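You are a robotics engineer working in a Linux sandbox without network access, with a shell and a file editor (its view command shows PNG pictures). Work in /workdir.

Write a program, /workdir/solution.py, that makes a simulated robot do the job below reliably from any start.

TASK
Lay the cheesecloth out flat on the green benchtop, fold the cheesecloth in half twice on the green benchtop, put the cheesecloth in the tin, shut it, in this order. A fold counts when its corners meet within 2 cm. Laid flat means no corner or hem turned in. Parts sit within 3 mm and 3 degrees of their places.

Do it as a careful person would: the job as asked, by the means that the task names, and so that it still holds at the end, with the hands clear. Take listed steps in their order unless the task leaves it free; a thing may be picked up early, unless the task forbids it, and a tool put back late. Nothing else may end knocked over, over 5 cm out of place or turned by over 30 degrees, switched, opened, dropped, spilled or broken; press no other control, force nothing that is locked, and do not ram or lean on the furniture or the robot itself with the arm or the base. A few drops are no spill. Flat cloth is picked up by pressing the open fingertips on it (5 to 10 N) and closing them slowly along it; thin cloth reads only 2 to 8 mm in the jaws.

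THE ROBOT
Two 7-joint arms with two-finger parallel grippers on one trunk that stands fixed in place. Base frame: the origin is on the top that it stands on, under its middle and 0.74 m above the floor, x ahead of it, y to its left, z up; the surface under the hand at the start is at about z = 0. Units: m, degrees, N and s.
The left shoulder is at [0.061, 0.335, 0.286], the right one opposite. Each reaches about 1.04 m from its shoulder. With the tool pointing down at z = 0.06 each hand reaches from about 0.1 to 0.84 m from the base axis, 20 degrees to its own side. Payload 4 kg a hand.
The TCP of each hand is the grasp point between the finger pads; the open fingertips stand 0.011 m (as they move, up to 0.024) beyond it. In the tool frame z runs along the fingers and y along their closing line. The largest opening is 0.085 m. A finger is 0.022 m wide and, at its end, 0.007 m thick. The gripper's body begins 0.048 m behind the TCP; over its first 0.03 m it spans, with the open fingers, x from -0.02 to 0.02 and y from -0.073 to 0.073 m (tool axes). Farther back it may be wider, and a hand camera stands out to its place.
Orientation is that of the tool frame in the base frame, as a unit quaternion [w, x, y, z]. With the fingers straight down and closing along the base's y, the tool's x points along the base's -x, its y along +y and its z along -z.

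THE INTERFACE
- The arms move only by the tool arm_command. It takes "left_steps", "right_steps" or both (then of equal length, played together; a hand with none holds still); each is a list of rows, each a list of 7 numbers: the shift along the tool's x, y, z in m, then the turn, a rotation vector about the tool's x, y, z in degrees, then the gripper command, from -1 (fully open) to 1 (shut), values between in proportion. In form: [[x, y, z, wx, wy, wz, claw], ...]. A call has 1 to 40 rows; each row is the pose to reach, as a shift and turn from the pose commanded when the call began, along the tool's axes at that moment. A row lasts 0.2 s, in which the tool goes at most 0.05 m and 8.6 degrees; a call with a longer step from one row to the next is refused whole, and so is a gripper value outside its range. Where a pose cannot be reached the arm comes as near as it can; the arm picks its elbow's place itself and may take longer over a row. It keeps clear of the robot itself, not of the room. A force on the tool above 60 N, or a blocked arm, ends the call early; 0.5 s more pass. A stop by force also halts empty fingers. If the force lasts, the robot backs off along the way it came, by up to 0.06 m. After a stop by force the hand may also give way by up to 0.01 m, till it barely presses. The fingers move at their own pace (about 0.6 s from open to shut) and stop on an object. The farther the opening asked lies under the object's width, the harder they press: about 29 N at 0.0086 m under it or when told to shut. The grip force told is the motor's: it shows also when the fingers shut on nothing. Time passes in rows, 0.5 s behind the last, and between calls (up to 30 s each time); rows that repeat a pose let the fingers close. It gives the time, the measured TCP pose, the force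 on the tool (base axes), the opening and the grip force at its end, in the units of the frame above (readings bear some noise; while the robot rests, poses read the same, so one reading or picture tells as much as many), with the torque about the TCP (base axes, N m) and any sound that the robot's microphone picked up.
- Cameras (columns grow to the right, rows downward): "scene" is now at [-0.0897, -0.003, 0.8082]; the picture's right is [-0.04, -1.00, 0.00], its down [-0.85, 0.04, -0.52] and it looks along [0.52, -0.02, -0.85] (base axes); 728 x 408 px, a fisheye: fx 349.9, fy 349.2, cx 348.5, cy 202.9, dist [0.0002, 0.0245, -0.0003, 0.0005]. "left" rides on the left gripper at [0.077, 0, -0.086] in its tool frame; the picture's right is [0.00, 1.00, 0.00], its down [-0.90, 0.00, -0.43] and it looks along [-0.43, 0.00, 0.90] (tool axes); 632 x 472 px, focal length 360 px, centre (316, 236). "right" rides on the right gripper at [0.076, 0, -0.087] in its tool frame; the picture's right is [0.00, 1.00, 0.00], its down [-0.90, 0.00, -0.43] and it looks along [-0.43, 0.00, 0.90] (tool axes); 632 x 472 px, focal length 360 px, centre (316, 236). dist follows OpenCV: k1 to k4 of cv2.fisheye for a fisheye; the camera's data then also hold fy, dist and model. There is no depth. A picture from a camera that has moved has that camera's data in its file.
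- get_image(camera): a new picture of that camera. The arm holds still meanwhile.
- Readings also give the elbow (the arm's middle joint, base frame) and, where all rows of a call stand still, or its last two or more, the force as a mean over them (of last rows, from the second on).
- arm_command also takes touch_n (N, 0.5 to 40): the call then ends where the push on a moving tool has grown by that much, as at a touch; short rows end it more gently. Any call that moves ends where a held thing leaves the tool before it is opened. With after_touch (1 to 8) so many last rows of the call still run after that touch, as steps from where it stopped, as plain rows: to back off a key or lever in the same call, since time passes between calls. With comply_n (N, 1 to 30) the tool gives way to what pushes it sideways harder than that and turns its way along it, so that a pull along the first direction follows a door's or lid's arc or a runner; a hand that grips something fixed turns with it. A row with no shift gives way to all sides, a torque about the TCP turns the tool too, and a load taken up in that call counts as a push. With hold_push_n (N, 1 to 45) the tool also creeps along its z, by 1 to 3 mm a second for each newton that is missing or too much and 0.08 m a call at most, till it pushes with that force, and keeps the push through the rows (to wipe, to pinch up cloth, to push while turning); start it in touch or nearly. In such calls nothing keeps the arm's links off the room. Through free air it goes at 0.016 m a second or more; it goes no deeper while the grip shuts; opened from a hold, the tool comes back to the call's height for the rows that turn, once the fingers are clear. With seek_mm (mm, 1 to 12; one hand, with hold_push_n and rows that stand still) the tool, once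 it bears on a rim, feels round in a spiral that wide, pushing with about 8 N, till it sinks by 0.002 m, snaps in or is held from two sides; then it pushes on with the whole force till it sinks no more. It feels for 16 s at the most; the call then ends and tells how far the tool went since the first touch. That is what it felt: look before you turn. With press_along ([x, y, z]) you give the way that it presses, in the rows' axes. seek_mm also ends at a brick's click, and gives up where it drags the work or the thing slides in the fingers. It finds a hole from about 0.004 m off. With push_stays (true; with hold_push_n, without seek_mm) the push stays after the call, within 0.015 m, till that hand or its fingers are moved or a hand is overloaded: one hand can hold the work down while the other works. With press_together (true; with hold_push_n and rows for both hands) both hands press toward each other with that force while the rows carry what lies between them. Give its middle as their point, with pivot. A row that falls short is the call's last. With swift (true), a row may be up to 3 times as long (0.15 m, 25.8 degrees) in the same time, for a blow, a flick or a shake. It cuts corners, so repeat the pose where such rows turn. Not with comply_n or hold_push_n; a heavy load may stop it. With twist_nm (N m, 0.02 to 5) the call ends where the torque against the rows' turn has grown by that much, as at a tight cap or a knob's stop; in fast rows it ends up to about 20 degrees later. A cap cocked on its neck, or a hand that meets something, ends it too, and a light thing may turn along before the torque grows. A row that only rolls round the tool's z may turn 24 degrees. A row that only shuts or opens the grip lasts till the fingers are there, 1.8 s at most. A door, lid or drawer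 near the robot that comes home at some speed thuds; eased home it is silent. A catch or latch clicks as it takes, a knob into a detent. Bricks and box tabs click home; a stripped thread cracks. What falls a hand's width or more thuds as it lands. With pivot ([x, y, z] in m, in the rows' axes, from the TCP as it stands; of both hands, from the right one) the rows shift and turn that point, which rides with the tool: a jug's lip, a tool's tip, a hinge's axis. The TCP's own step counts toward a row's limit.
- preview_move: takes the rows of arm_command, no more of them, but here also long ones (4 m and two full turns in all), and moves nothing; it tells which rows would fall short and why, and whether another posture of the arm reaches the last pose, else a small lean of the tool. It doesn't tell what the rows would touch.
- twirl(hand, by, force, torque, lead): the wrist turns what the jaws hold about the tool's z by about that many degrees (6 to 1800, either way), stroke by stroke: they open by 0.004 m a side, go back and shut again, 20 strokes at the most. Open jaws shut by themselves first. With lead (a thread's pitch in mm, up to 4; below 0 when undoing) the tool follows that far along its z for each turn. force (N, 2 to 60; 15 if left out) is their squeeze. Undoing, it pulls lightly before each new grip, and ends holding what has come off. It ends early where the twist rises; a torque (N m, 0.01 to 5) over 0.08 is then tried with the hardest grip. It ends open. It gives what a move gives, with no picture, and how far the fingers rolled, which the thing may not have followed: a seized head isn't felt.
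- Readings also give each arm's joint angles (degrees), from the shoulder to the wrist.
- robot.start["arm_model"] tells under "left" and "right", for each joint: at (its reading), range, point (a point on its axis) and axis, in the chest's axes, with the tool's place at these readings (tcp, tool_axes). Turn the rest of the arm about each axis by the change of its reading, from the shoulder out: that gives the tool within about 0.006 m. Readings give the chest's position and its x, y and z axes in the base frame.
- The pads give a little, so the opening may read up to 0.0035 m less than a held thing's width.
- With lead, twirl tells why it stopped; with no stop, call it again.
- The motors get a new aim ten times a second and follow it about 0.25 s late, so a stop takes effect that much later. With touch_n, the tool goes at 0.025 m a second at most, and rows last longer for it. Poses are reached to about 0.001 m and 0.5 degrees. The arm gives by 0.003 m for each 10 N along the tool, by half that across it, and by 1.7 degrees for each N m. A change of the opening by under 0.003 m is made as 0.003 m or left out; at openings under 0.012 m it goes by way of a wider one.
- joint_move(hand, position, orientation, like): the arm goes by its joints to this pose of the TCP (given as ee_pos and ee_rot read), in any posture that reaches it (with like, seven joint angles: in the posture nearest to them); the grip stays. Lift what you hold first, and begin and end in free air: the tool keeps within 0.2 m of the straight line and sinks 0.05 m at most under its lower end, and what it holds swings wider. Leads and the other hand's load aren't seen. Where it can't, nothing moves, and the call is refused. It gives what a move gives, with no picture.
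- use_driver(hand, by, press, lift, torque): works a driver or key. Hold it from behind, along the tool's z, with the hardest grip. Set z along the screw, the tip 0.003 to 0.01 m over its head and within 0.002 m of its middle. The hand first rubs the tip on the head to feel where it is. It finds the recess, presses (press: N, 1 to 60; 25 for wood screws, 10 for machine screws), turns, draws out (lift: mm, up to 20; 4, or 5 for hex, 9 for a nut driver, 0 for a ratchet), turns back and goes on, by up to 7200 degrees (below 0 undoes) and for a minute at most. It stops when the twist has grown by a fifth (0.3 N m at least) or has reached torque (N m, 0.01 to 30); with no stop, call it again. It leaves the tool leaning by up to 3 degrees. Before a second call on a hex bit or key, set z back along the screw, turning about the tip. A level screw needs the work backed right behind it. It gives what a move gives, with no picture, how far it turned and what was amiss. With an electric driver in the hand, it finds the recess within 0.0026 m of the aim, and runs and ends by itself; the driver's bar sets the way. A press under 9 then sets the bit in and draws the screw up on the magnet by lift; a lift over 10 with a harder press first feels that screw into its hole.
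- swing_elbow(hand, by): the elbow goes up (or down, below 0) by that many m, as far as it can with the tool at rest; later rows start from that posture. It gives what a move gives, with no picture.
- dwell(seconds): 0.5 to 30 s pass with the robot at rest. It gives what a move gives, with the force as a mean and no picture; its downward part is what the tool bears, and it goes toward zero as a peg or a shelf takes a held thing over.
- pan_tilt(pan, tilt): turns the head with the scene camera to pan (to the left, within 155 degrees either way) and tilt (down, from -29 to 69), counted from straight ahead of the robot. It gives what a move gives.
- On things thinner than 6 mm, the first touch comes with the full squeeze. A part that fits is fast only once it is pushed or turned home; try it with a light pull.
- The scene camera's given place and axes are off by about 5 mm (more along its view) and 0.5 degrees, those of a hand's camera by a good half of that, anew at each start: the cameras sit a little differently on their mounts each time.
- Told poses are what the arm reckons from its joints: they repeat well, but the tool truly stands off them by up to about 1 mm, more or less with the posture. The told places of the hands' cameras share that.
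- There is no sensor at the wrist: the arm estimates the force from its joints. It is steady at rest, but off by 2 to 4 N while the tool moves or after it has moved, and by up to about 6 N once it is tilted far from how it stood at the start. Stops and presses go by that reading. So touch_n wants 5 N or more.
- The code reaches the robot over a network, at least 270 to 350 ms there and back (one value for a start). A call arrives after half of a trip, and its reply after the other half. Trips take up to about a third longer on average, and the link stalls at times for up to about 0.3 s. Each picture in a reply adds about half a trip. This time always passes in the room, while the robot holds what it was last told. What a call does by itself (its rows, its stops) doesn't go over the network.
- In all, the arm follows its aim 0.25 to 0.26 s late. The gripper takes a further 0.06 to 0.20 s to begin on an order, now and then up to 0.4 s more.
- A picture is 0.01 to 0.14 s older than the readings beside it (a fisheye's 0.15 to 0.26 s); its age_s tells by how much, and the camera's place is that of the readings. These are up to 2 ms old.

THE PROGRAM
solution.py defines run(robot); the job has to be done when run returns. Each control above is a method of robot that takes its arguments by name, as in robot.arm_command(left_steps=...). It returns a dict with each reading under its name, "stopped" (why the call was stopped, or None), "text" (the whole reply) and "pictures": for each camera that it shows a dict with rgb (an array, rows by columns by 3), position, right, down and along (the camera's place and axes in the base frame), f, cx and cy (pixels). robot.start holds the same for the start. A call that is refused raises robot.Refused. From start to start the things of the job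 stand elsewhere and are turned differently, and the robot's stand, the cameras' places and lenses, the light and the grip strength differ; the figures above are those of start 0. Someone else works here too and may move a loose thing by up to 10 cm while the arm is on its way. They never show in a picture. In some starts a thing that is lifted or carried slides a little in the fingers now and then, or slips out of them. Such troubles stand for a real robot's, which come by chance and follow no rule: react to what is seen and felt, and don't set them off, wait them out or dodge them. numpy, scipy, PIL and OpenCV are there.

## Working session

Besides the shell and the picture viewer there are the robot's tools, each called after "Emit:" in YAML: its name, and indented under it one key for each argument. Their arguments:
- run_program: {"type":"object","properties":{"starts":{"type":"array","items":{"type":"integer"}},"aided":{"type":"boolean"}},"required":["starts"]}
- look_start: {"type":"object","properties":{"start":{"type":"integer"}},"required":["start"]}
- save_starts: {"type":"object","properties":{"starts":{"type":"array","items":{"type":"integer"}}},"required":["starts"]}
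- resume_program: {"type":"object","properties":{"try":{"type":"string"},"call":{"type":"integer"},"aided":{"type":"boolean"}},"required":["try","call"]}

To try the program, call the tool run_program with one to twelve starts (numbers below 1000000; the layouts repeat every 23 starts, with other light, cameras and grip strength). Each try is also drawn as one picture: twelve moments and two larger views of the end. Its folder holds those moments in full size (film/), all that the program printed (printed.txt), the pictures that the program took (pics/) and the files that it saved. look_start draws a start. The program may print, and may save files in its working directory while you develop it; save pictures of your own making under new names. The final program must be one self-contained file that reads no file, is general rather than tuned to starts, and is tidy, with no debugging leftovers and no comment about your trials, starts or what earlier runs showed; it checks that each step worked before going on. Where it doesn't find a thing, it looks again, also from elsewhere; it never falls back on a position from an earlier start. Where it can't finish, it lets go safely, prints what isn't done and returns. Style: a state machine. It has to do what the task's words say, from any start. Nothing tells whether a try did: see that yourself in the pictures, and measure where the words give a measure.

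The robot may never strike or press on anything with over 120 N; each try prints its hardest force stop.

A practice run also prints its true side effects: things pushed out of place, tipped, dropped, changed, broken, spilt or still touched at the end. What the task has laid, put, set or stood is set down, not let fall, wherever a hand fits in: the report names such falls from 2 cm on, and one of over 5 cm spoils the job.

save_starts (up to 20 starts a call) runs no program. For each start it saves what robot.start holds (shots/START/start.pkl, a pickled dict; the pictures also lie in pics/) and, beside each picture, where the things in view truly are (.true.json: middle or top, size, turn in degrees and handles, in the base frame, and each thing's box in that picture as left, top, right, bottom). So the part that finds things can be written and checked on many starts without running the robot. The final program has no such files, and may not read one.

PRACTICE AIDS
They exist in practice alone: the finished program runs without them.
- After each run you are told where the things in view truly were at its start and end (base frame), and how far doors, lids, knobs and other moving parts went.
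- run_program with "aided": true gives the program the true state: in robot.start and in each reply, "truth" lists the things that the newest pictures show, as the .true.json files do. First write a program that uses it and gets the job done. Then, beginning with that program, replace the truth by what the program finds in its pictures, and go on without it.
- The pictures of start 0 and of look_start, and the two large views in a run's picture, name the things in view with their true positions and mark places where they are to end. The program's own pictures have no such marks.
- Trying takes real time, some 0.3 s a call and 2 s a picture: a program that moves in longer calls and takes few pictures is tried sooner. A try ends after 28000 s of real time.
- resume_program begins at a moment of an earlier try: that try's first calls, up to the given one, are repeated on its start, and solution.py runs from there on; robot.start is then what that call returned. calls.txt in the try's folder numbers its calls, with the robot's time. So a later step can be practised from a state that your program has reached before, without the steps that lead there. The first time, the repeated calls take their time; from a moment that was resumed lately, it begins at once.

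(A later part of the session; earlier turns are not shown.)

```bash
cd /workdir; cat src/1*.py
```

```text
"""Lay the cheesecloth flat, fold it in half twice, put it in the tin and shut the tin.

The job is a state machine (class Job). Every state looks, acts, looks again and names the
next state from what it saw. Lengths are in metres and angles in degrees, in the base frame.
"""
import itertools
import math
import re
from collections import Counter
from contextlib import suppress
from dataclasses import dataclass, replace

import cv2
import numpy as np
from scipy.optimize import least_squares
from scipy.spatial.transform import Rotation

# The things
CLOTH = 0.35
TIN, TIN_RIM, TIN_FLOOR = 0.244, 0.045, 0.004
LID, LID_PLATE, LID_PLUG = 0.248, 0.011, 0.008
KNOB = 0.036

# The robot
HANDS = ("left", "right")
SIDE = {"left": 1.0, "right": -1.0}
SHOULDER = {hand: np.array([0.06, 0.33 * SIDE[hand], 0.286]) for hand in HANDS}
UPPER_ARM, FOREARM, HAND_LENGTH = 0.421, 0.314, 0.333
FINGER, FINGERTIP = 0.007, 0.024
WIDE = 0.085
CAMERA_MOUNT = np.array([0.077, 0.0, -0.086])
CAMERA_LEAN = 12.5
FINGER_ROW = 0.595
# Balls that cover a hand (tool axes, from the fingertips) and the fixed posts: x, y, z, radius
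HAND_BALLS = np.array([[0, 0.04, -0.08, 0.03], [0, -0.04, -0.08, 0.03], [0, 0, -0.14, 0.045],
                       [0.08, 0, -0.115, 0.03], [0, 0, -0.23, 0.05], [0, 0, -0.33, 0.055]])
POST_BALLS = np.array([[-0.11 * z, 0, z, 0.06] for z in np.arange(0, 0.7, 0.04)]
                      + [[*SHOULDER[hand][:2], z, 0.055] for hand in HANDS for z in np.arange(0, 0.33, 0.04)])


class Setback(Exception):
    """A step did not go as planned; the job looks again and carries on."""


class Lost(Setback):
    """A thing is not where it was last seen."""


class Stuck(Exception):
    """The job cannot be finished."""


# ---------------------------------------------------------------- plane geometry

def length(v):
    return float(np.linalg.norm(v))


def unit(v):
    return np.asarray(v, float) / (length(v) + 1e-12)


def heading(v):
    return math.degrees(math.atan2(v[1], v[0]))


def direction(angle):
    return np.array([math.cos(math.radians(angle)), math.sin(math.radians(angle))])


def leftward(v):
    return np.array([-v[1], v[0]])


def wrap(angle, period=360.0):
    return (angle + period / 2) % period - period / 2


def ramp(value, good, bad):
    """0 at or beyond the good value, 1 at the bad one, and more past it."""
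    return max(0.0, (value - good) / (bad - good))


def square(centre, yaw, size):
    return np.array([centre + direction(yaw + 45 + 90 * k) * size / math.sqrt(2) for k in range(4)])


def moved(polygon, by, turn):
    """The polygon turned about its middle and shifted."""
    middle, ahead = polygon.mean(axis=0), direction(turn)
    return middle + by + (polygon - middle) @ np.array([ahead, leftward(ahead)])


def hull(*polygons):
    return anticlockwise(cv2.convexHull(np.vstack(polygons).astype(np.float32))[:, 0])


def sides(polygon):
    return zip(polygon, np.roll(polygon, -1, axis=0))


def depth_inside(polygon, points):
    """How far the points lie inside a convex anticlockwise polygon; below 0 outside it."""
    return np.min([(np.asarray(points) - a) @ leftward(unit(b - a)) for a, b in sides(polygon)], axis=0)


def clearance(first, second):
    """The gap between two convex anticlockwise polygons; below 0 where they overlap."""
    return max(-((other - a) @ leftward(unit(b - a))).max()
               for one, other in ((first, second), (second, first)) for a, b in sides(one))


def anticlockwise(polygon):
    polygon = np.asarray(polygon, float)
    return polygon if cv2.contourArea(polygon.astype(np.float32), True) > 0 else polygon[::-1]


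def bounding_rectangle(points):
    return anticlockwise(cv2.boxPoints(cv2.minAreaRect((np.asarray(points) * 1000).astype(np.float32))) / 1000)


@dataclass
class Box:
    """The tin or the lid: a square, with the height and the slope of its top."""
    centre: np.ndarray
    yaw: float
    size: float
    z: float
    slope: tuple = (0.0, 0.0)

    def outline(self, margin=0.0):
        return square(self.centre, self.yaw, self.size + 2 * margin)

    def tilt(self):
        return math.degrees(math.atan(length(self.slope)))

    def ways_in(self):
        return [direction(self.yaw + 90 * k) for k in range(4)]


# ---------------------------------------------------------------- poses and reach

@dataclass
class Pose:
    """Where the shut fingertips are, how the hand is turned, and how wide it is open.

    The fingers close across yaw and the camera looks toward it. The wrist leans toward
    the lean vector, by its length in degrees.
    """
    xy: np.ndarray
    z: float
    yaw: float
    gap: float
    lean: tuple = (0.0, 0.0)

    def but(self, **changes):
        return replace(self, **changes)

    def shifted(self, by, **changes):
        return replace(self, xy=self.xy + by, **changes)

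    def axes(self):
        cos, sin = direction(self.yaw)
        tip_over = cv2.Rodrigues(np.radians([-self.lean[1], self.lean[0], 0.0]))[0]
        return tip_over @ np.array([[-cos, -sin, 0], [-sin, cos, 0], [0, 0, -1]])

    def tip(self):
        return np.array([*self.xy, self.z])

    def tcp(self):
        return self.tip() - FINGERTIP * self.axes()[:, 2]

    def wrist(self):
        return self.tip() - HAND_LENGTH * self.axes()[:, 2]

    def balls(self):
        return np.column_stack([self.tip() + HAND_BALLS[:, :3] @ self.axes().T, HAND_BALLS[:, 3]])


def retreat(gap):
    """How far the fingertips draw back as they open."""
    return 0.013 * (gap / WIDE) ** 2.3


def between(start, end, share, pivot=None):
    """The pose at that share of the way: on a line, or on an arc round the pivot."""
    def mix(a, b):
        return np.asarray(a, float) * (1 - share) + np.asarray(b, float) * share
    xy = mix(start.xy, end.xy)
    if pivot is not None:
        a, b = start.xy - pivot, end.xy - pivot
        xy = pivot + mix(length(a), length(b)) * direction(mix(heading(a), heading(b)))
    return Pose(xy, float(mix(start.z, end.z)), float(mix(start.yaw, end.yaw)), end.gap, mix(start.lean, end.lean))


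def easiest_yaw(hand, xy):
    """The yaw that puts the last joint in the middle of its range."""
    return heading(xy - SHOULDER[hand][:2]) - 180


def yaw_choices(hand, xy, yaw, period):
    """All yaws within the last joint's range that equal this one up to the period."""
    middle = easiest_yaw(hand, xy)
    first = middle - 170 + (yaw - middle + 170) % period
    return list(np.arange(first, middle + 170, period))


def elbow_of(hand, wrist):
    """Where the elbow is when it stands as high as it can."""
    reach = wrist - SHOULDER[hand]
    span, radius = length(reach), length(reach[:2])
    cos = (UPPER_ARM ** 2 + span ** 2 - FOREARM ** 2) / (2 * UPPER_ARM * span)
    pitch = math.atan2(reach[2], radius) + math.acos(max(-1.0, min(1.0, cos)))
    return SHOULDER[hand] + UPPER_ARM * np.array([*(unit(reach[:2]) * math.cos(pitch)), math.sin(pitch)])


def angle_between(first, second):
    return math.degrees(math.acos(np.clip(unit(first) @ unit(second), -1, 1)))


def plain_posture(hand, pose):
    """The joint angles for a pose with the elbow up and the arm in one upright plane."""
    wrist = pose.wrist()
    elbow, out = elbow_of(hand, wrist), unit(wrist[:2] - SHOULDER[hand][:2])
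    upper = elbow - SHOULDER[hand]
    return [-SIDE[hand] * heading(out), heading((upper[2], upper[:2] @ out)), 0.0, angle_between(upper, wrist - elbow),
            0.0, angle_between(wrist - elbow, pose.tip() - wrist), SIDE[hand] * float(easiest_yaw(hand, wrist[:2]) - pose.yaw)]


def limb_balls(*joints):
    return np.array([[*point, 0.05] for a, b in zip(joints, joints[1:]) for point in np.linspace(a, b, 10)])


def ball_gap(first, second):
    apart = np.linalg.norm(first[:, None, :3] - second[None, :, :3], axis=2)
    return float((apart - first[:, None, 3] - second[None, :, 3]).min())


def strain(hand, pose):
    """How hard a pose is for the arm: 0 is easy, and over 1 is out of reach."""
    wrist = pose.wrist()
    reach = wrist - SHOULDER[hand]
    bend = angle_between(wrist - elbow_of(hand, wrist), pose.tip() - wrist)
    roll = abs(pose.yaw - easiest_yaw(hand, wrist[:2]))
    return max(ramp(length(reach), 0.275, 0.25), ramp(length(reach), 0.68, 0.725), ramp(length(reach[:2]), 0.22, 0.12),
               ramp(bend, 104, 115), ramp(roll, 135, 166), ramp(ball_gap(pose.balls(), POST_BALLS), 0.055, 0.02))


def arm_balls(hand, pose):
    return np.vstack([pose.balls(), limb_balls(SHOULDER[hand], elbow_of(hand, pose.wrist()), pose.wrist())])


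def crowding(first, second):
    """How near the balls of two arms come to each other: 0 is well apart, and over 1 too near."""
    return ramp(ball_gap(first, second), 0.08, 0.035)


def total(costs):
    """The cost of several demands together; without end where one of them cannot be met."""
    return sum(cost ** 2 for cost in costs) if max(costs) < 1 else math.inf


def eased(hand, pose, level_fingers=True):
    """The pose, leaned as far as helps the arm, and its cost. Level fingers keep equal height."""
    best = strain(hand, pose), pose
    way = direction(pose.yaw) if level_fingers else unit(pose.xy - SHOULDER[hand][:2])
    for angle in (5, -5, 10, -10, 15, -15, 20, -20):
        if best[0] <= abs(angle) * 0.015:
            break
        leaned = pose.but(lean=np.add(pose.lean, way * angle))
        cost = strain(hand, leaned) + abs(angle) * 0.015
        if cost < best[0]:
            best = cost, leaned
    return best


def eased_together(poses, stiffness):
    """The poses of one hand or both, leaned with level fingers as far as helps the arms, and the cost of it all.

    The stiffness is the cost of a degree of lean.
    """
    choices = []
    for hand, pose in poses.items():
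        leaned = [(angle, pose.but(lean=np.add(pose.lean, direction(pose.yaw) * angle))) for angle in range(-24, 25, 6)]
        rated = [(strain(hand, each) + abs(angle) * stiffness, each) for angle, each in leaned]
        choices.append([(cost, arm_balls(hand, each), each) for cost, each in rated if cost < 1])
    options = []
    for choice in itertools.product(*choices):
        costs, balls, leaned = zip(*choice)
        options.append((total([*costs, *(crowding(*pair) for pair in itertools.combinations(balls, 2))]), dict(zip(poses, leaned))))
    return min(options, key=lambda option: option[0], default=(math.inf, poses))


def easiest(hand, pose, period, level_fingers=True):
    """The eased pose with the best of the yaws that equal this one up to the period, and its cost."""
    return min((eased(hand, pose.but(yaw=yaw), level_fingers) for yaw in yaw_choices(hand, pose.xy, pose.yaw, period)),
               key=lambda option: option[0])


def viewpoint(hand, target, height, yaw=0.0, period=30.0):
    """The easiest pose from which the hand's camera looks straight down on the target, and its cost.

    Another height, or a yaw that does not equal this one up to the period, costs extra.
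    """
    yaws = [(0.0, choice) for choice in yaw_choices(hand, target, yaw, period)]
    yaws += [(0.6, choice) for choice in yaw_choices(hand, target, yaw, 30.0)]
    options = []
    for (extra, choice), higher in itertools.product(yaws, (0.0, -0.05, -0.1) if height > 0.3 else (0.0, 0.04)):
        pose = Pose(np.zeros(2), 0.0, choice, WIDE, direction(choice) * CAMERA_LEAN)
        camera = pose.tcp() + pose.axes() @ CAMERA_MOUNT
        pose = pose.but(xy=target - camera[:2], z=height + higher - camera[2])
        options.append((strain(hand, pose) + extra + 6 * abs(higher) + abs(choice - easiest_yaw(hand, target)) / 1000, pose))
    return min(options, key=lambda option: option[0])


def rest_pose(hand, swing=25):
    """Out of the way: swung to its own side by that angle."""
    xy = SHOULDER[hand][:2] + 0.38 * direction(swing * SIDE[hand])
    return Pose(xy, 0.22, easiest_yaw(hand, xy) - 0.6 * swing * SIDE[hand], WIDE)


# ---------------------------------------------------------------- motion

@dataclass
class Leg:
    """One stretch of a move: where the hands go, how far a row takes them, and its fewest rows."""
    poses: dict
    step: float = 0.04
    rows: int = 1
    arc: bool = False


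class Arms:
    """Moves the hands and keeps their newest readings."""

    def __init__(self, robot):
        self.robot = robot
        self.gap = {hand: WIDE for hand in HANDS}
        self.take(robot.start)

    def take(self, reading):
        self.reading = reading
        self.pose = {hand: self.measured(hand) for hand in HANDS}

    def frame(self, hand):
        w, x, y, z = self.reading[hand + "_ee_rot"]
        return np.array(self.reading[hand + "_ee_pos"]), Rotation.from_quat([x, y, z, w]).as_matrix()

    def measured(self, hand):
        tcp, axes = self.frame(hand)
        tip = tcp + FINGERTIP * axes[:, 2]
        lean = unit(-axes[:2, 2]) * math.degrees(math.acos(min(1.0, -axes[2, 2])))
        upright = cv2.Rodrigues(np.radians([lean[1], -lean[0], 0.0]))[0] @ axes
        expected = easiest_yaw(hand, tip[:2]) - SIDE[hand] * self.reading[hand + "_joint angles"][6]
        yaw = expected + wrap(heading(-upright[:2, 0]) - expected)
        return Pose(tip[:2], tip[2], yaw, self.gap[hand], lean)

    def opening(self, hand):
        return self.reading[hand + "_opening"]

    def balls(self, hand):
        pose = self.pose[hand]
        return np.vstack([pose.balls(), limb_balls(SHOULDER[hand], self.reading[hand + "_elbow"], pose.wrist())])

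    def all(self, hands=HANDS, **changes):
        return {hand: self.pose[hand].but(**changes) for hand in hands}

    def send(self, path, **options):
        """Play up to 40 rows of poses in one call; returns why it stopped, if it did."""
        steps = {}
        for hand in path[0]:
            tcp, axes = self.frame(hand)
            steps[hand + "_steps"] = [
                [*map(float, axes.T @ (row[hand].tcp() - tcp)),
                 *map(float, Rotation.from_matrix(axes.T @ row[hand].axes()).as_rotvec(degrees=True)),
                 1 - 2 * min(row[hand].gap, WIDE) / WIDE] for row in path]
        reading = self.robot.arm_command(**steps, **options)
        last = re.search(r"row (\d+)", reading["stopped"] or "")
        done = min(int(last.group(1)), len(path)) if last else len(path)
        self.gap.update({hand: pose.gap for hand, pose in path[done - 1].items()})
        self.take(reading)
        return done, reading["stopped"]

    def rows(self, legs):
        """The legs cut into rows, each with the number of its leg."""
        now = {hand: self.pose[hand] for leg in legs for hand in leg.poses}
        path = []
        for number, leg in enumerate(legs):
            goal = {**now, **leg.poses}
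            pivot = {hand: SHOULDER[hand][:2] if leg.arc else None for hand in now}
            count = leg.rows
            for hand in leg.poses:
                way = [between(now[hand], goal[hand], k / 6, pivot[hand]).tcp() for k in range(7)]
                turn = abs(goal[hand].yaw - now[hand].yaw) + length(np.subtract(goal[hand].lean, now[hand].lean))
                far = 6 * np.linalg.norm(np.diff(way, axis=0), axis=1).max()
                count = max(count, math.ceil(far / leg.step - 0.05), math.ceil(turn / 8))
            path += [(number, {hand: between(now[hand], goal[hand], k / count, pivot[hand]) for hand in now})
                     for k in range(1, count + 1)]
            now = goal
        return path

    def move(self, *legs, touch=None, watch=False, within=0.02):
        """Follow the legs. Returns False where a touch, or with watch a lost load, ended it early."""
        legs = [leg if isinstance(leg, Leg) else Leg(leg) for leg in legs]
        goal = {hand: pose for leg in legs for hand, pose in leg.poses.items()}
        path, hitches = self.rows(legs), 0
        while path:
            done, stopped = self.send([row for _, row in path[:40]], **({"touch_n": touch} if touch else {}))
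            lost = bool(stopped) and "left the tool" in stopped
            if stopped and (watch if lost else touch):
                return False
            hitches += bool(stopped)
            if hitches > 3 or (stopped and not lost):
                raise Setback("a move was stopped: " + stopped)
            number, row = path[done - 1]
            path = path[done:]
            if stopped or (path and any(length(row[hand].tip() - self.pose[hand].tip()) > 0.004 for hand in row)):
                hitches += not stopped
                legs = legs[path[0][0] if path else number:]
                path = self.rows(legs)
        for hand, pose in goal.items():
            if not self.reached(hand, pose, within):
                raise Setback(f"the {hand} hand fell short of its pose")
        return True

    def reached(self, hand, pose, within=0.02):
        return length(pose.tip() - self.pose[hand].tip()) < within and abs(pose.yaw - self.pose[hand].yaw) < 10

    def twisted(self, hand):
        """Whether the arm has strayed from its plain posture, where joints run into their stops."""
        plain = plain_posture(hand, self.pose[hand])
        return abs(self.reading[hand + "_joint angles"][0] - plain[0]) > 30

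    def go_by_joints(self, hand, pose):
        x, y, z, w = map(float, Rotation.from_matrix(pose.axes()).as_quat())
        self.take(self.robot.joint_move(hand=hand, position=list(map(float, pose.tcp())), orientation=[w, x, y, z],
                                        like=plain_posture(hand, pose)))

    def travel(self, poses, height=0.13):
        """Go up, across and down to these poses. An arm that is twisted or held up goes by its joints."""
        up = {hand: self.pose[hand].but(z=max(self.pose[hand].z, height)) for hand in poses}
        over = {hand: pose.but(z=max(pose.z, height)) for hand, pose in poses.items()}
        direct = {hand: pose for hand, pose in over.items() if not self.twisted(hand)}
        if not all(self.reached(hand, pose, 0.005) for hand, pose in over.items()):
            with suppress(Setback):
                self.move(up, Leg({**up, **direct}, step=0.045, arc=True))
        for hand in list(poses) * 2:
            if self.twisted(hand) or not self.reached(hand, over[hand]):
                with suppress(self.robot.Refused):
                    self.go_by_joints(hand, over[hand])
        for hand, pose in over.items():
            if not self.reached(hand, pose, 0.05):
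                raise Setback(f"the {hand} arm found no way to its pose")
        if any(pose.z < height or pose.gap != self.gap[hand] for hand, pose in poses.items()):
            self.move(Leg(poses, rows=2), within=0.05)

    def lift(self, hands, by):
        """Straight up; this also takes the give of a press out of the arms."""
        self.move({hand: self.pose[hand].but(z=self.pose[hand].z + by) for hand in hands}, within=1.0)
```

```bash
cd /workdir; cat src/2*.py
```

```text
# ---------------------------------------------------------------- pictures

def disc(radius):
    size = 2 * int(round(radius)) + 1
    return cv2.getStructuringElement(cv2.MORPH_ELLIPSE, (size, size))


def morph(mask, operation, radius):
    return cv2.morphologyEx(mask.astype(np.uint8), operation, disc(radius)).astype(bool)


def largest_contour(mask):
    contours = cv2.findContours(mask.astype(np.uint8), cv2.RETR_EXTERNAL, cv2.CHAIN_APPROX_NONE)[0]
    return max(contours, key=cv2.contourArea)[:, 0] if contours else None


class Colours:
    """What each pixel shows, from its log(G/R), log(G/B) and log(R) relative to the benchtop's."""

    def __init__(self, values, valid):
        self.values, self.valid = values, valid
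        self.not_red, self.not_blue, self.light = np.moveaxis(values, -1, 0)
        bright = self.light > 0.62
        self.green = valid & ~bright & (self.not_red > -0.15) & (self.not_blue > -0.14)
        self.blue = valid & ~self.green & (self.not_blue - 0.6 * self.not_red < -0.11) & (self.not_red > -0.34)
        self.warm = valid & ~self.blue & (bright | (self.not_red < -0.17))
        self.pale = self.warm & (self.light > 0.25)


class Grid:
    """A square raster on a level plane."""

    def __init__(self, centre, reach, step):
        self.step, self.origin = step, np.asarray(centre) - reach
        ticks = np.arange(0, 2 * reach, step)
        self.points = np.stack(np.meshgrid(ticks, ticks), axis=-1) + self.origin

    def world(self, cells):
        return self.origin + np.asarray(cells, float) * self.step

    def cells(self, points):
        return np.round((np.asarray(points) - self.origin) / self.step).astype(np.int32)

    def fill(self, polygon):
        mask = np.zeros(self.points.shape[:2], np.uint8)
        return cv2.fillPoly(mask, [self.cells(polygon)], 1).astype(bool)


class View:
    """One picture, with its camera's pose and the parts of the robot that may hide things."""

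    def __init__(self, picture, bench_colour, robot_balls, on_hand):
        self.lens, self.robot_balls = picture, robot_balls
        self.told_position = np.array(picture["position"], float)
        self.told_axes = np.array([picture[name] for name in ("right", "down", "along")], float).T
        self.correct(np.zeros(6))
        red, green, blue = np.moveaxis(np.log(cv2.GaussianBlur(np.float32(picture["rgb"]), (0, 0), 0.7) + 3), -1, 0)
        values = np.stack([green - red, green - blue, red], axis=-1)
        valid = np.ones(red.shape, bool)
        if on_hand:
            valid[int(FINGER_ROW * len(valid)):] = False
        self.bench_colour = self.find_bench_colour(values[valid][::5], bench_colour)
        self.colours = Colours(np.float32(values - self.bench_colour), valid)

    @staticmethod
    def find_bench_colour(samples, known):
        if known is None:
            lit = samples[samples[:, 2] > math.log(35)]
            greenness = lit[:, 0] + lit[:, 1]
            known = np.median(lit[greenness >= np.percentile(greenness, 90)], axis=0)
        alike = np.abs(samples[:, :2] - known[:2]).max(axis=1) < 0.07
        return np.median(samples[alike], axis=0) if alike.mean() > 0.05 else known

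    def correct(self, error):
        """Allow for the way that the camera sits on its mount: a shift and a turn in its own axes."""
        self.position = self.told_position + self.told_axes @ error[:3]
        self.axes = self.told_axes @ Rotation.from_rotvec(error[3:]).as_matrix()

    def pixels(self, points, z):
        lens = self.lens
        x, y, depth = np.moveaxis((np.insert(points, 2, z, axis=-1) - self.position) @ self.axes, -1, 0)
        if lens.get("model") == "fisheye":
            radius = np.hypot(x, y) + 1e-9
            angle = np.arctan2(radius, depth)
            scale = angle * (1 + sum(k * angle ** (2 * n + 2) for n, k in enumerate(lens["dist"]))) / radius
        else:
            scale = 1 / np.maximum(depth, 1e-3)
        return np.stack([lens["cx"] + lens["f"] * x * scale, lens["cy"] + lens.get("fy", lens["f"]) * y * scale], -1)

    def on_plane(self, pixels, z, slope=(0.0, 0.0), through=(0.0, 0.0)):
        """Where the rays of a hand camera's pixels meet a plane."""
        lens = self.lens
        rays = np.insert((pixels - [lens["cx"], lens["cy"]]) / lens["f"], 2, 1.0, axis=-1) @ self.axes.T
        normal = np.array([-slope[0], -slope[1], 1.0])
        reach = (np.array([*through, z]) - self.position) @ normal / (rays @ normal)
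        return self.position[:2] + rays[..., :2] * reach[..., None]

    def shadow(self, point, z):
        """Where the line of sight through a point meets the level z, and how much it magnifies."""
        scale = (self.position[2] - z) / (self.position[2] - point[2])
        return self.position[:2] + (point[:2] - self.position[:2]) * scale, scale

    def cover(self, box, margin):
        """The part of the benchtop that a box hides."""
        base = box.outline(margin)
        top = [self.shadow(np.array([*corner, box.z]), 0.0)[0] for corner in base]
        return hull(base, top)

    def sample(self, points, z):
        where = self.pixels(points, z).astype(np.float32)
        valid = cv2.remap(self.colours.valid.astype(np.float32), where, None, cv2.INTER_LINEAR) > 0.99
        return Colours(cv2.remap(self.colours.values, where, None, cv2.INTER_LINEAR), valid)

    def from_above(self, grid, z):
        """The picture as seen from straight above, without what the robot hides."""
        seen = self.sample(grid.points, z)
        hidden = np.zeros(seen.valid.shape, np.uint8)
        for ball in self.robot_balls[self.robot_balls[:, 2] < self.position[2] - 0.12]:
            centre, scale = self.shadow(ball, z)
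            radius = (1.15 * ball[3] + 0.005) * scale / grid.step
            cv2.circle(hidden, tuple(map(int, grid.cells(centre))), int(radius), 1, -1)
        return Colours(seen.values, seen.valid & (hidden == 0))


def mount_error(views, boxes):
    """How a hand camera sits on its mount, found by matching the benchtop between its pictures."""
    grid = Grid(np.mean([view.position[:2] for view in views], axis=0), 0.42, 0.0015)
    patch, play = 24, 9
    marks, usable = [], []
    for view in views:
        seen = view.from_above(grid, 0.0)
        bench = morph(morph(seen.green, cv2.MORPH_CLOSE, 7), cv2.MORPH_ERODE, 4) & seen.valid
        for box in boxes:
            bench &= ~grid.fill(view.cover(box, 0.02))
        usable.append(cv2.erode(bench.astype(np.uint8), np.ones((2 * patch + 1,) * 2, np.uint8), borderValue=0))
        stains = cv2.GaussianBlur(np.ascontiguousarray(seen.not_red), (0, 0), 1.0)
        marks.append(stains - cv2.GaussianBlur(stains, (0, 0), 8))
    matches = []
    for i, j in itertools.combinations(range(len(views)), 2):
        pairs, edge = [], patch + play
        for row, column in itertools.product(range(edge, len(grid.points) - edge, 16), repeat=2):
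            if usable[i][row, column] and usable[j][row, column]:
                fit = cv2.matchTemplate(marks[j][row - edge:row + edge + 1, column - edge:column + edge + 1],
                                        marks[i][row - patch:row + patch + 1, column - patch:column + patch + 1],
                                        cv2.TM_CCOEFF_NORMED)
                _, best, _, (x, y) = cv2.minMaxLoc(fit)
                if best > 0.7 and 0 < x < 2 * play and 0 < y < 2 * play:
                    fine = [(a - b) / (2 * (a + b - 2 * best) - 1e-9)
                            for a, b in ((fit[y, x - 1], fit[y, x + 1]), (fit[y - 1, x], fit[y + 1, x]))]
                    pairs.append([[column, row], [column + x - play + fine[0], row + y - play + fine[1]]])
        if pairs:
            places = grid.world(pairs)
            matches.append((i, j, views[i].pixels(places[:, 0], 0.0), views[j].pixels(places[:, 1], 0.0)))
    usual = np.array([0.003] * 3 + [0.005] * 3)

    def misfit(scaled):
        for view in views:
            view.correct(scaled * usual)
        apart = [(views[i].on_plane(a, 0.0) - views[j].on_plane(b, 0.0)).ravel() / 0.001 for i, j, a, b in matches]
        return np.concatenate(apart + [scaled])

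    return least_squares(misfit, np.zeros(6), loss="soft_l1").x * usual


# ---------------------------------------------------------------- finding the bench, the tin and the lid

def find_bench(view):
    grid = Grid((0.3, 0.0), 1.1, 0.004)
    green = morph(view.from_above(grid, 0.0).green, cv2.MORPH_OPEN, 4)
    _, labels, stats, _ = cv2.connectedComponentsWithStats(green.astype(np.uint8))
    large = np.flatnonzero(stats[:, cv2.CC_STAT_AREA] * grid.step ** 2 > 0.01)
    cells = np.argwhere(np.isin(labels, large) & green)[:, ::-1]
    return bounding_rectangle(grid.world(cells)) if len(cells) * grid.step ** 2 > 0.2 else None


def refine_bench(bench, views):
    """Move each side of the benchtop's outline onto the edge that the hand camera sees."""
    lines, across = [], np.arange(-0.04, 0.04, 0.001)
    for a, b in sides(bench):
        out, shares, offsets = -leftward(unit(b - a)), [], []
        along = np.linspace(0.03, 0.97, 120)
        for view in views:
            seen = view.sample((a + np.outer(along, b - a))[:, None] + across[:, None] * out, 0.0)
            floor = ~seen.green & ~seen.blue & ~seen.pale
            clean = seen.valid.all(axis=1) & seen.green[:, :8].all(axis=1) & (floor[:, -8:].mean(axis=1) > 0.7)
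            shares += list(along[clean])
            offsets += list(across[0] + 0.001 * seen.green[clean].sum(axis=1))
        start = slope = 0.0
        if len(offsets) >= 15:
            start, slope = least_squares(lambda p: np.append(p[0] + p[1] * np.array(shares) - offsets, p[1] * 0.1),
                                         [np.median(offsets), 0.0], loss="cauchy", f_scale=0.002).x
        lines.append((a + start * out, b + (start + slope) * out))
    return np.array([crossing(lines[k - 1], lines[k]) for k in range(4)])


def crossing(first, second):
    (a, b), (c, d) = first, second
    return a + (b - a) * np.linalg.solve(np.column_stack([b - a, c - d]), c - a)[0]


def search_box(view, is_lid, near, reach, z):
    """The best place for the lid or the tin within reach of a point, or None where nothing fits."""
    size = LID if is_lid else TIN
    grid = Grid(near, reach + 0.22, 0.004)
    seen = view.from_above(grid, z)
    own = seen.blue if is_lid else seen.pale
    inside = np.float32(own) - seen.green - (seen.pale if is_lid else seen.blue)
    outside = np.float32(seen.green) - own
    seen_at_all = np.float32(seen.valid)
    stamp, best = Grid((0.0, 0.0), 0.202, 0.004), (0.0, None)
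    allowed = np.linalg.norm(grid.points - near, axis=-1) < reach
    for yaw in np.arange(0, 90, 5.0):
        body = np.float32(stamp.fill(square(np.zeros(2), yaw, size)))
        ring = stamp.fill(square(np.zeros(2), yaw, size + 0.04)) - body
        body, ring = body / body.sum(), ring / ring.sum()
        score = cv2.filter2D(inside, -1, body) + 0.6 * cv2.filter2D(outside, -1, ring)
        score /= 0.3 + 0.7 * cv2.filter2D(seen_at_all, -1, body)
        _, top, _, cell = cv2.minMaxLoc(score * allowed)
        if top > best[0]:
            best = top, Box(grid.world(cell), yaw, size, z)
    return best[1] if best[0] > 0.75 else None


def fit_box(view, guess, is_lid):
    """Fit the rim of the tin, or the lid's plate with its height and slope, to a close picture."""
    colours = view.colours
    own = morph(colours.blue if is_lid else colours.valid & ~colours.green & ~colours.blue, cv2.MORPH_OPEN, 2)
    other = morph(colours.valid & ~own if is_lid else colours.green, cv2.MORPH_OPEN, 2)
    border = (own & morph(other, cv2.MORPH_DILATE, 1)) | (other & morph(own, cv2.MORPH_DILATE, 1))
    pixels = np.argwhere(border)[:, ::-1].astype(float)

    def box_of(p):
        return replace(guess, centre=p[:2], yaw=math.degrees(p[2]), z=p[3], slope=p[4:6])

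    def local(p, chosen):
        box = box_of(p)
        places = view.on_plane(chosen, box.z, box.slope, box.centre) - box.centre
        ahead = direction(box.yaw)
        return np.column_stack([places @ way * math.hypot(1, way @ box.slope) for way in (ahead, leftward(ahead))])

    def misfit(p, chosen):
        freedom = np.array([0.02, 0.02, 0.02]) if is_lid else np.array([20.0, 20.0, 20.0])
        return np.append(np.abs(local(p, chosen)).max(axis=1) - guess.size / 2, (p[3:] - [guess.z, 0, 0]) * freedom)

    p = np.array([*guess.centre, math.radians(guess.yaw), guess.z, 0.0, 0.0])
    for band in (0.03, 0.012, 0.004, 0.003):
        place = np.abs(local(p, pixels))
        chosen = pixels[(np.abs(place.max(axis=1) - guess.size / 2) < band) & (place.min(axis=1) < 0.105)]
        if len(chosen) < 150:
            return None
        p = least_squares(misfit, p, args=(chosen,), loss="soft_l1", f_scale=band / 5, x_scale="jac").x
    place = local(p, chosen)
    on_each_axis = [np.sum(np.abs(place[:, k]) > np.abs(place[:, 1 - k])) for k in (0, 1)]
    return box_of(p) if min(on_each_axis) > 60 else None


# ---------------------------------------------------------------- finding the cloth

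@dataclass
class Tip:
    """A point of the cloth's outline that may be a corner."""
    xy: np.ndarray
    inward: float
    opening: float
    arc: float
    merit: float


class Cloth:
    """The cloth's silhouette in one picture."""

    def __init__(self, grid, seen, contour):
        self.grid, self.seen = grid, seen
        points = anticlockwise(grid.world(contour))
        self.mask = grid.fill(points)
        self.area = cv2.contourArea(points.astype(np.float32))
        self.centre = grid.points[self.mask].mean(axis=0)
        self.whole = not (morph(self.mask, cv2.MORPH_DILATE, 3) & ~seen.valid).any()
        run = np.append(0, np.cumsum([length(b - a) for a, b in sides(points)]))
        even = np.arange(0, run[-1], 0.002)
        points = np.column_stack([np.interp(even, run[:-1], points[:, k], period=run[-1]) for k in (0, 1)])
        self.outline = (np.roll(points, 1, axis=0) + points + np.roll(points, -1, axis=0)) / 3
        self.girth = 0.002 * len(self.outline)

    def angles(self, span):
        """At each point of the outline, the heading of the stretch ahead and the inner angle."""
        ahead, behind = (np.roll(self.outline, shift, axis=0) - self.outline for shift in (-span, span))
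        forward = np.degrees(np.arctan2(ahead[:, 1], ahead[:, 0]))
        return forward, (np.degrees(np.arctan2(behind[:, 1], behind[:, 0])) - forward) % 360

    def tips(self):
        """The points where the outline juts out; sharp right angles have the most merit."""
        (_, fine), (forward, middle), (_, coarse) = (self.angles(span) for span in (4, 12, 24))
        blend, found = (fine + middle) / 2, []
        for k in np.flatnonzero(middle < 150):
            if blend[k] <= blend.take(range(k - 8, k + 9), mode="wrap").min():
                merit = 1 - ramp(fine[k], 110, 175) - abs(middle[k] - 92) / 120 - abs(coarse[k] - 90) / 150
                found.append(Tip(self.outline[k], forward[k] + middle[k] / 2, middle[k], 0.002 * k, merit))
        return sorted(found, key=lambda tip: -tip.merit)

    def tip_toward(self, way):
        return self.outline[(self.outline @ way).argmax()]

    def corners(self):
        """The corners of the four-sided figure that fits the outline, from the hems next to them."""
        corners = bounding_rectangle(self.outline)
        for band, stretch in ((0.04, 1.0), (0.015, 1.0), (0.007, 0.13)):
            hems = []
            for a, b in sides(corners):
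                ahead = unit(b - a)
                along, across = (self.outline - a) @ ahead, (self.outline - a) @ leftward(ahead)
                near = (np.abs(across) < band) & (along > 0.025) & (along < length(b - a) - 0.025)
                hems.append([self.line(near & (np.abs(along - end) < stretch), (a, b)) for end in (0, length(b - a))])
            corners = np.array([crossing(hems[k - 1][1], hems[k][0]) for k in range(4)])
        return corners

    def line(self, chosen, otherwise):
        if chosen.sum() < 15:
            return otherwise
        fit = cv2.fitLine(np.float32(self.outline[chosen] * 1000), cv2.DIST_L1, 0, 0.01, 0.01)[:, 0]
        return fit[2:] / 1000, fit[2:] / 1000 + fit[:2]

    def blunting(self, corners):
        """How far each of these corners lies from the outline."""
        return np.array([np.linalg.norm(self.outline - corner, axis=1).min() for corner in corners])

    def waviness(self, corners):
        """How far the outline strays from the four-sided figure."""
        return float(np.abs(depth_inside(corners, self.outline)).max())

    def shaped(self, long_side, short_side):
        """The corners if the silhouette is a rectangle, but for turned corners, with sides in these ranges."""
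        if not self.whole or self.area < 0.9 * long_side[0] * short_side[0]:
            return None
        try:
            corners = self.corners()
        except np.linalg.LinAlgError:
            return None
        lengths = np.array([length(b - a) for a, b in sides(corners)])
        lengths = lengths if lengths[::2].sum() > lengths[1::2].sum() else np.roll(lengths, 1)
        sized = all(low < side < high for side, (low, high) in zip(lengths, (long_side, short_side) * 2))
        skew = abs(length(corners[0] - corners[2]) - length(corners[1] - corners[3]))
        return corners if sized and skew < 0.03 and self.blunting(corners).max() < 0.045 else None

    def flaws(self, corners):
        """Where the outline falls short of the rectangle: points on the rectangle, with the outward heading."""
        found = [(corner, heading(unit(corner - corners[k - 1]) + unit(corner - corners[(k + 1) % 4])))
                 for k, corner in enumerate(corners) if self.blunting(corners)[k] > 0.0095]
        for a, b in sides(corners):
            hem = np.linspace(a + 0.04 * unit(b - a), b - 0.04 * unit(b - a), 30)
            missing = self.blunting(hem)
            if missing.max() > 0.011:
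                found.append((hem[missing.argmax()], heading(b - a) - 90))
        return found

    def creases(self, margin):
        """Where the cloth shades itself, more than the margin inside its outline."""
        light = cv2.GaussianBlur(np.ascontiguousarray(self.seen.light), (0, 0), 1.2)
        shade = cv2.morphologyEx(light, cv2.MORPH_BLACKHAT, disc(10))
        return self.grid.points[(shade > 0.13) & morph(self.mask, cv2.MORPH_ERODE, margin / self.grid.step)]

    def edges(self):
        """Where a close picture shows the edge of a layer: lines that stand out from the grain."""
        seen, cell = self.seen, 0.001 / self.grid.step
        light = cv2.GaussianBlur(seen.light + 0.5 * seen.not_red - 0.3 * seen.not_blue, (0, 0), 0.5 * cell)
        valid = morph(seen.valid, cv2.MORPH_ERODE, 2 * cell)
        slope = np.hypot(*np.gradient(light)) * valid
        slope /= np.median(slope[self.mask & valid])
        count, labels = cv2.connectedComponents(np.uint8(slope > 2.8))
        strong = np.bincount(labels[slope > 4.5], minlength=count) > 2 * cell ** 2
        return strong[labels] | (valid & ~self.mask)

    def top_corner(self, outward):
        """The silhouette's tip in that direction, and the top layer's: from there a wedge runs inward over no edge."""
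        stamp = Grid((0.0, 0.0), 0.1, self.grid.step)
        wedge = stamp.fill([left * leftward(outward) - back * outward
                            for back, left in ((0.002, 0.0), (0.04, 0.02), (0.095, 0.02), (0.095, -0.02), (0.04, -0.02))])
        crossed = cv2.filter2D(np.float32(self.edges()), -1, np.float32(wedge), borderType=cv2.BORDER_CONSTANT)
        clear = self.grid.points[self.mask & (crossed * self.grid.step ** 2 < 3e-6)]
        tip = self.tip_toward(outward)
        if len(clear) == 0:
            return tip, self.centre
        return tip, clear[(np.linalg.norm(clear - tip, axis=1) - 2 * clear @ outward).argmin()]


def find_cloth(view, grid, bench, boxes, z=0.002):
    """The largest pale thing on the benchtop that is none of the boxes."""
    seen = view.from_above(grid, z)
    cell = 0.001 / grid.step
    free = morph(grid.fill(bench), cv2.MORPH_DILATE, 4 * cell) | (seen.light > 0.4)
    free &= depth_inside(bench, grid.points) > -0.12
    for box in boxes:
        free &= ~grid.fill(view.cover(box, 0.005))
    core = morph(seen.pale & free, cv2.MORPH_OPEN, 2)
    near_core = morph(core, cv2.MORPH_CLOSE, 10 * cell) | morph(core, cv2.MORPH_DILATE, 2 * cell)
    contour = largest_contour(near_core & seen.warm & free & (grid.fill(bench) | seen.pale))
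    if contour is None or cv2.contourArea(contour) * grid.step ** 2 < 0.003:
        return None
    return Cloth(grid, seen, contour)


def find_cloth_in_tin(view, tin):
    """The cloth on the tin's floor, which it is redder or yellower than."""
    grid = Grid(tin.centre, 0.19, 0.001)
    seen = view.from_above(grid, TIN_FLOOR + 0.005)
    floor = grid.fill(tin.outline(-0.008)) & seen.valid
    warmth = cv2.GaussianBlur(seen.not_blue - 1.2 * seen.not_red, (0, 0), 2)
    levels = np.uint8(np.clip(warmth[floor] * 400, 0, 255))
    low, high = np.percentile(levels, (10, 75))
    contour = largest_contour(morph(floor & (warmth * 400 > (low + high) / 2), cv2.MORPH_OPEN, 6))
    if high - low < 14 or contour is None or cv2.contourArea(contour) * grid.step ** 2 < 0.003:
        return None
    return Cloth(grid, seen, contour)


class Eyes:
    """Takes the pictures and keeps track of the benchtop, the tin and the lid."""

    def __init__(self, robot, arms):
        self.robot, self.arms = robot, arms
        self.bench_colour, self.mount = {}, {}
        self.bench = self.tin = self.lid = self.hand = None

    def view(self, camera):
        picture = self.robot.get_image(camera=camera)["pictures"][camera]
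        balls = np.vstack([POST_BALLS[POST_BALLS[:, 2] < 0.33], *map(self.arms.balls, HANDS)])
        view = View(picture, self.bench_colour.get(camera), balls, camera in HANDS)
        view.correct(self.mount.get(camera, np.zeros(6)))
        self.bench_colour.setdefault(camera, view.bench_colour)
        return view

    def overviews(self):
        """Scene pictures with the arms out of the way, from one direction of the head after another."""
        self.arms.travel({hand: rest_pose(hand, 65) for hand in HANDS})
        for pan, tilt in ((0, 62), (30, 55), (-30, 55), (0, 45)):
            self.arms.take(self.robot.pan_tilt(pan=pan, tilt=tilt))
            yield self.view("scene")

    def look_down(self, target, height, yaw=0.0, period=30.0, hand=None):
        """A picture from straight above the target, by the calibrated hand if that reaches."""
        options = {each: viewpoint(each, target, height, yaw, period) for each in ([hand] if hand else HANDS)}
        hand = min(options, key=lambda each: options[each][0] - 0.7 * (each == self.hand))
        self.arms.travel({each: options[each][1] if each == hand else rest_pose(each) for each in HANDS})
        return self.view(hand)

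    def survey(self):
        """Find the benchtop, the tin and the lid in the scene camera's pictures."""
        tin = lid = None
        for view in self.overviews():
            self.bench = find_bench(view) if self.bench is None else self.bench
            if self.bench is not None:
                tin = tin or search_box(view, False, self.bench.mean(axis=0), 0.65, TIN_RIM / 2)
                lid = lid or search_box(view, True, self.bench.mean(axis=0), 0.65, LID_PLATE)
            if lid and self.tin and clearance(lid.outline(), self.tin.outline()) < 0:
                tin = self.tin
            if tin and lid:
                self.tin, self.lid = replace(tin, z=TIN_RIM), lid
                return
        raise Setback("the benchtop, the tin or the lid is not to be seen")

    def calibrate(self):
        """Learn how the camera of the hand nearest to the tin sits, and where the benchtop ends."""
        hand = self.hand = min(HANDS, key=lambda each: abs(length(self.tin.centre - SHOULDER[each][:2]) - 0.4))
        middle = np.array([0.38, 0.08 * SIDE[hand]])
        easy = easiest_yaw(hand, middle)
        views = [self.look_down(middle + shift, height, easy + turn, 360.0, hand) for shift, height, turn in (
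            ((0.04, 0.0), 0.55, 85 * SIDE[hand]), ((-0.04, 0.0), 0.38, 0.0), ((0.0, 0.08 * SIDE[hand]), 0.5, -85 * SIDE[hand]))]
        self.mount[hand] = mount_error(views, [self.tin, self.lid])
        for view in views:
            view.correct(self.mount[hand])
        self.bench = refine_bench(self.bench, views)

    def measure(self, box, is_lid, hand):
        """The tin or the lid as a close picture shows it, and that picture."""
        for _ in range(3):
            view = self.look_down(box.centre, box.z + 0.42, box.yaw, 90.0, hand)
            found = search_box(view, is_lid, box.centre, 0.14, box.z)
            if found is None:
                break
            aimed, box = length(found.centre - box.centre) < 0.04, found
            fitted = fit_box(view, found, is_lid)
            if fitted and aimed:
                lies_flat = is_lid and abs(fitted.z - LID_PLATE) < 0.005 and fitted.tilt() < 1.5
                return replace(fitted, z=LID_PLATE, slope=(0.0, 0.0)) if lies_flat else fitted, view
        raise Lost("the lid is not where it was" if is_lid else "the tin is not where it was")

    def boxes_moved(self, view):
        """Whether bare benchtop shows where the tin or the lid should be."""
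        for box in (self.tin, self.lid):
            grid = Grid(box.centre, 0.18, 0.004)
            if view.from_above(grid, box.z).green[grid.fill(box.outline(-0.02))].mean() > 0.04:
                return True
        return False

    def cloth_in(self, view, centre, reach, step):
        return find_cloth(view, Grid(centre, reach, step), self.bench, [self.tin, self.lid])

    def corner_gap(self, corner, outward):
        """How far the top layer's corner lies from this corner of the folded cloth, in a close picture."""
        view = self.look_down(corner - 0.008 * outward, 0.21, heading(outward) + 90, 180.0)
        cloth = find_cloth(view, Grid(corner - 0.05 * outward, 0.13, 0.0005), self.bench, [self.tin, self.lid], 0.007)
        if cloth is None:
            raise Setback("the corner of the cloth is not where it was")
        return length(np.subtract(*cloth.top_corner(outward)))

    def search_cloth(self):
        """Where the scene camera sees the cloth on the benchtop, or None."""
        for view in self.overviews():
            cloth = self.cloth_in(view, self.bench.mean(axis=0), 0.75, 0.002)
            if cloth and cloth.area > 0.008:
                return cloth
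        return None
```

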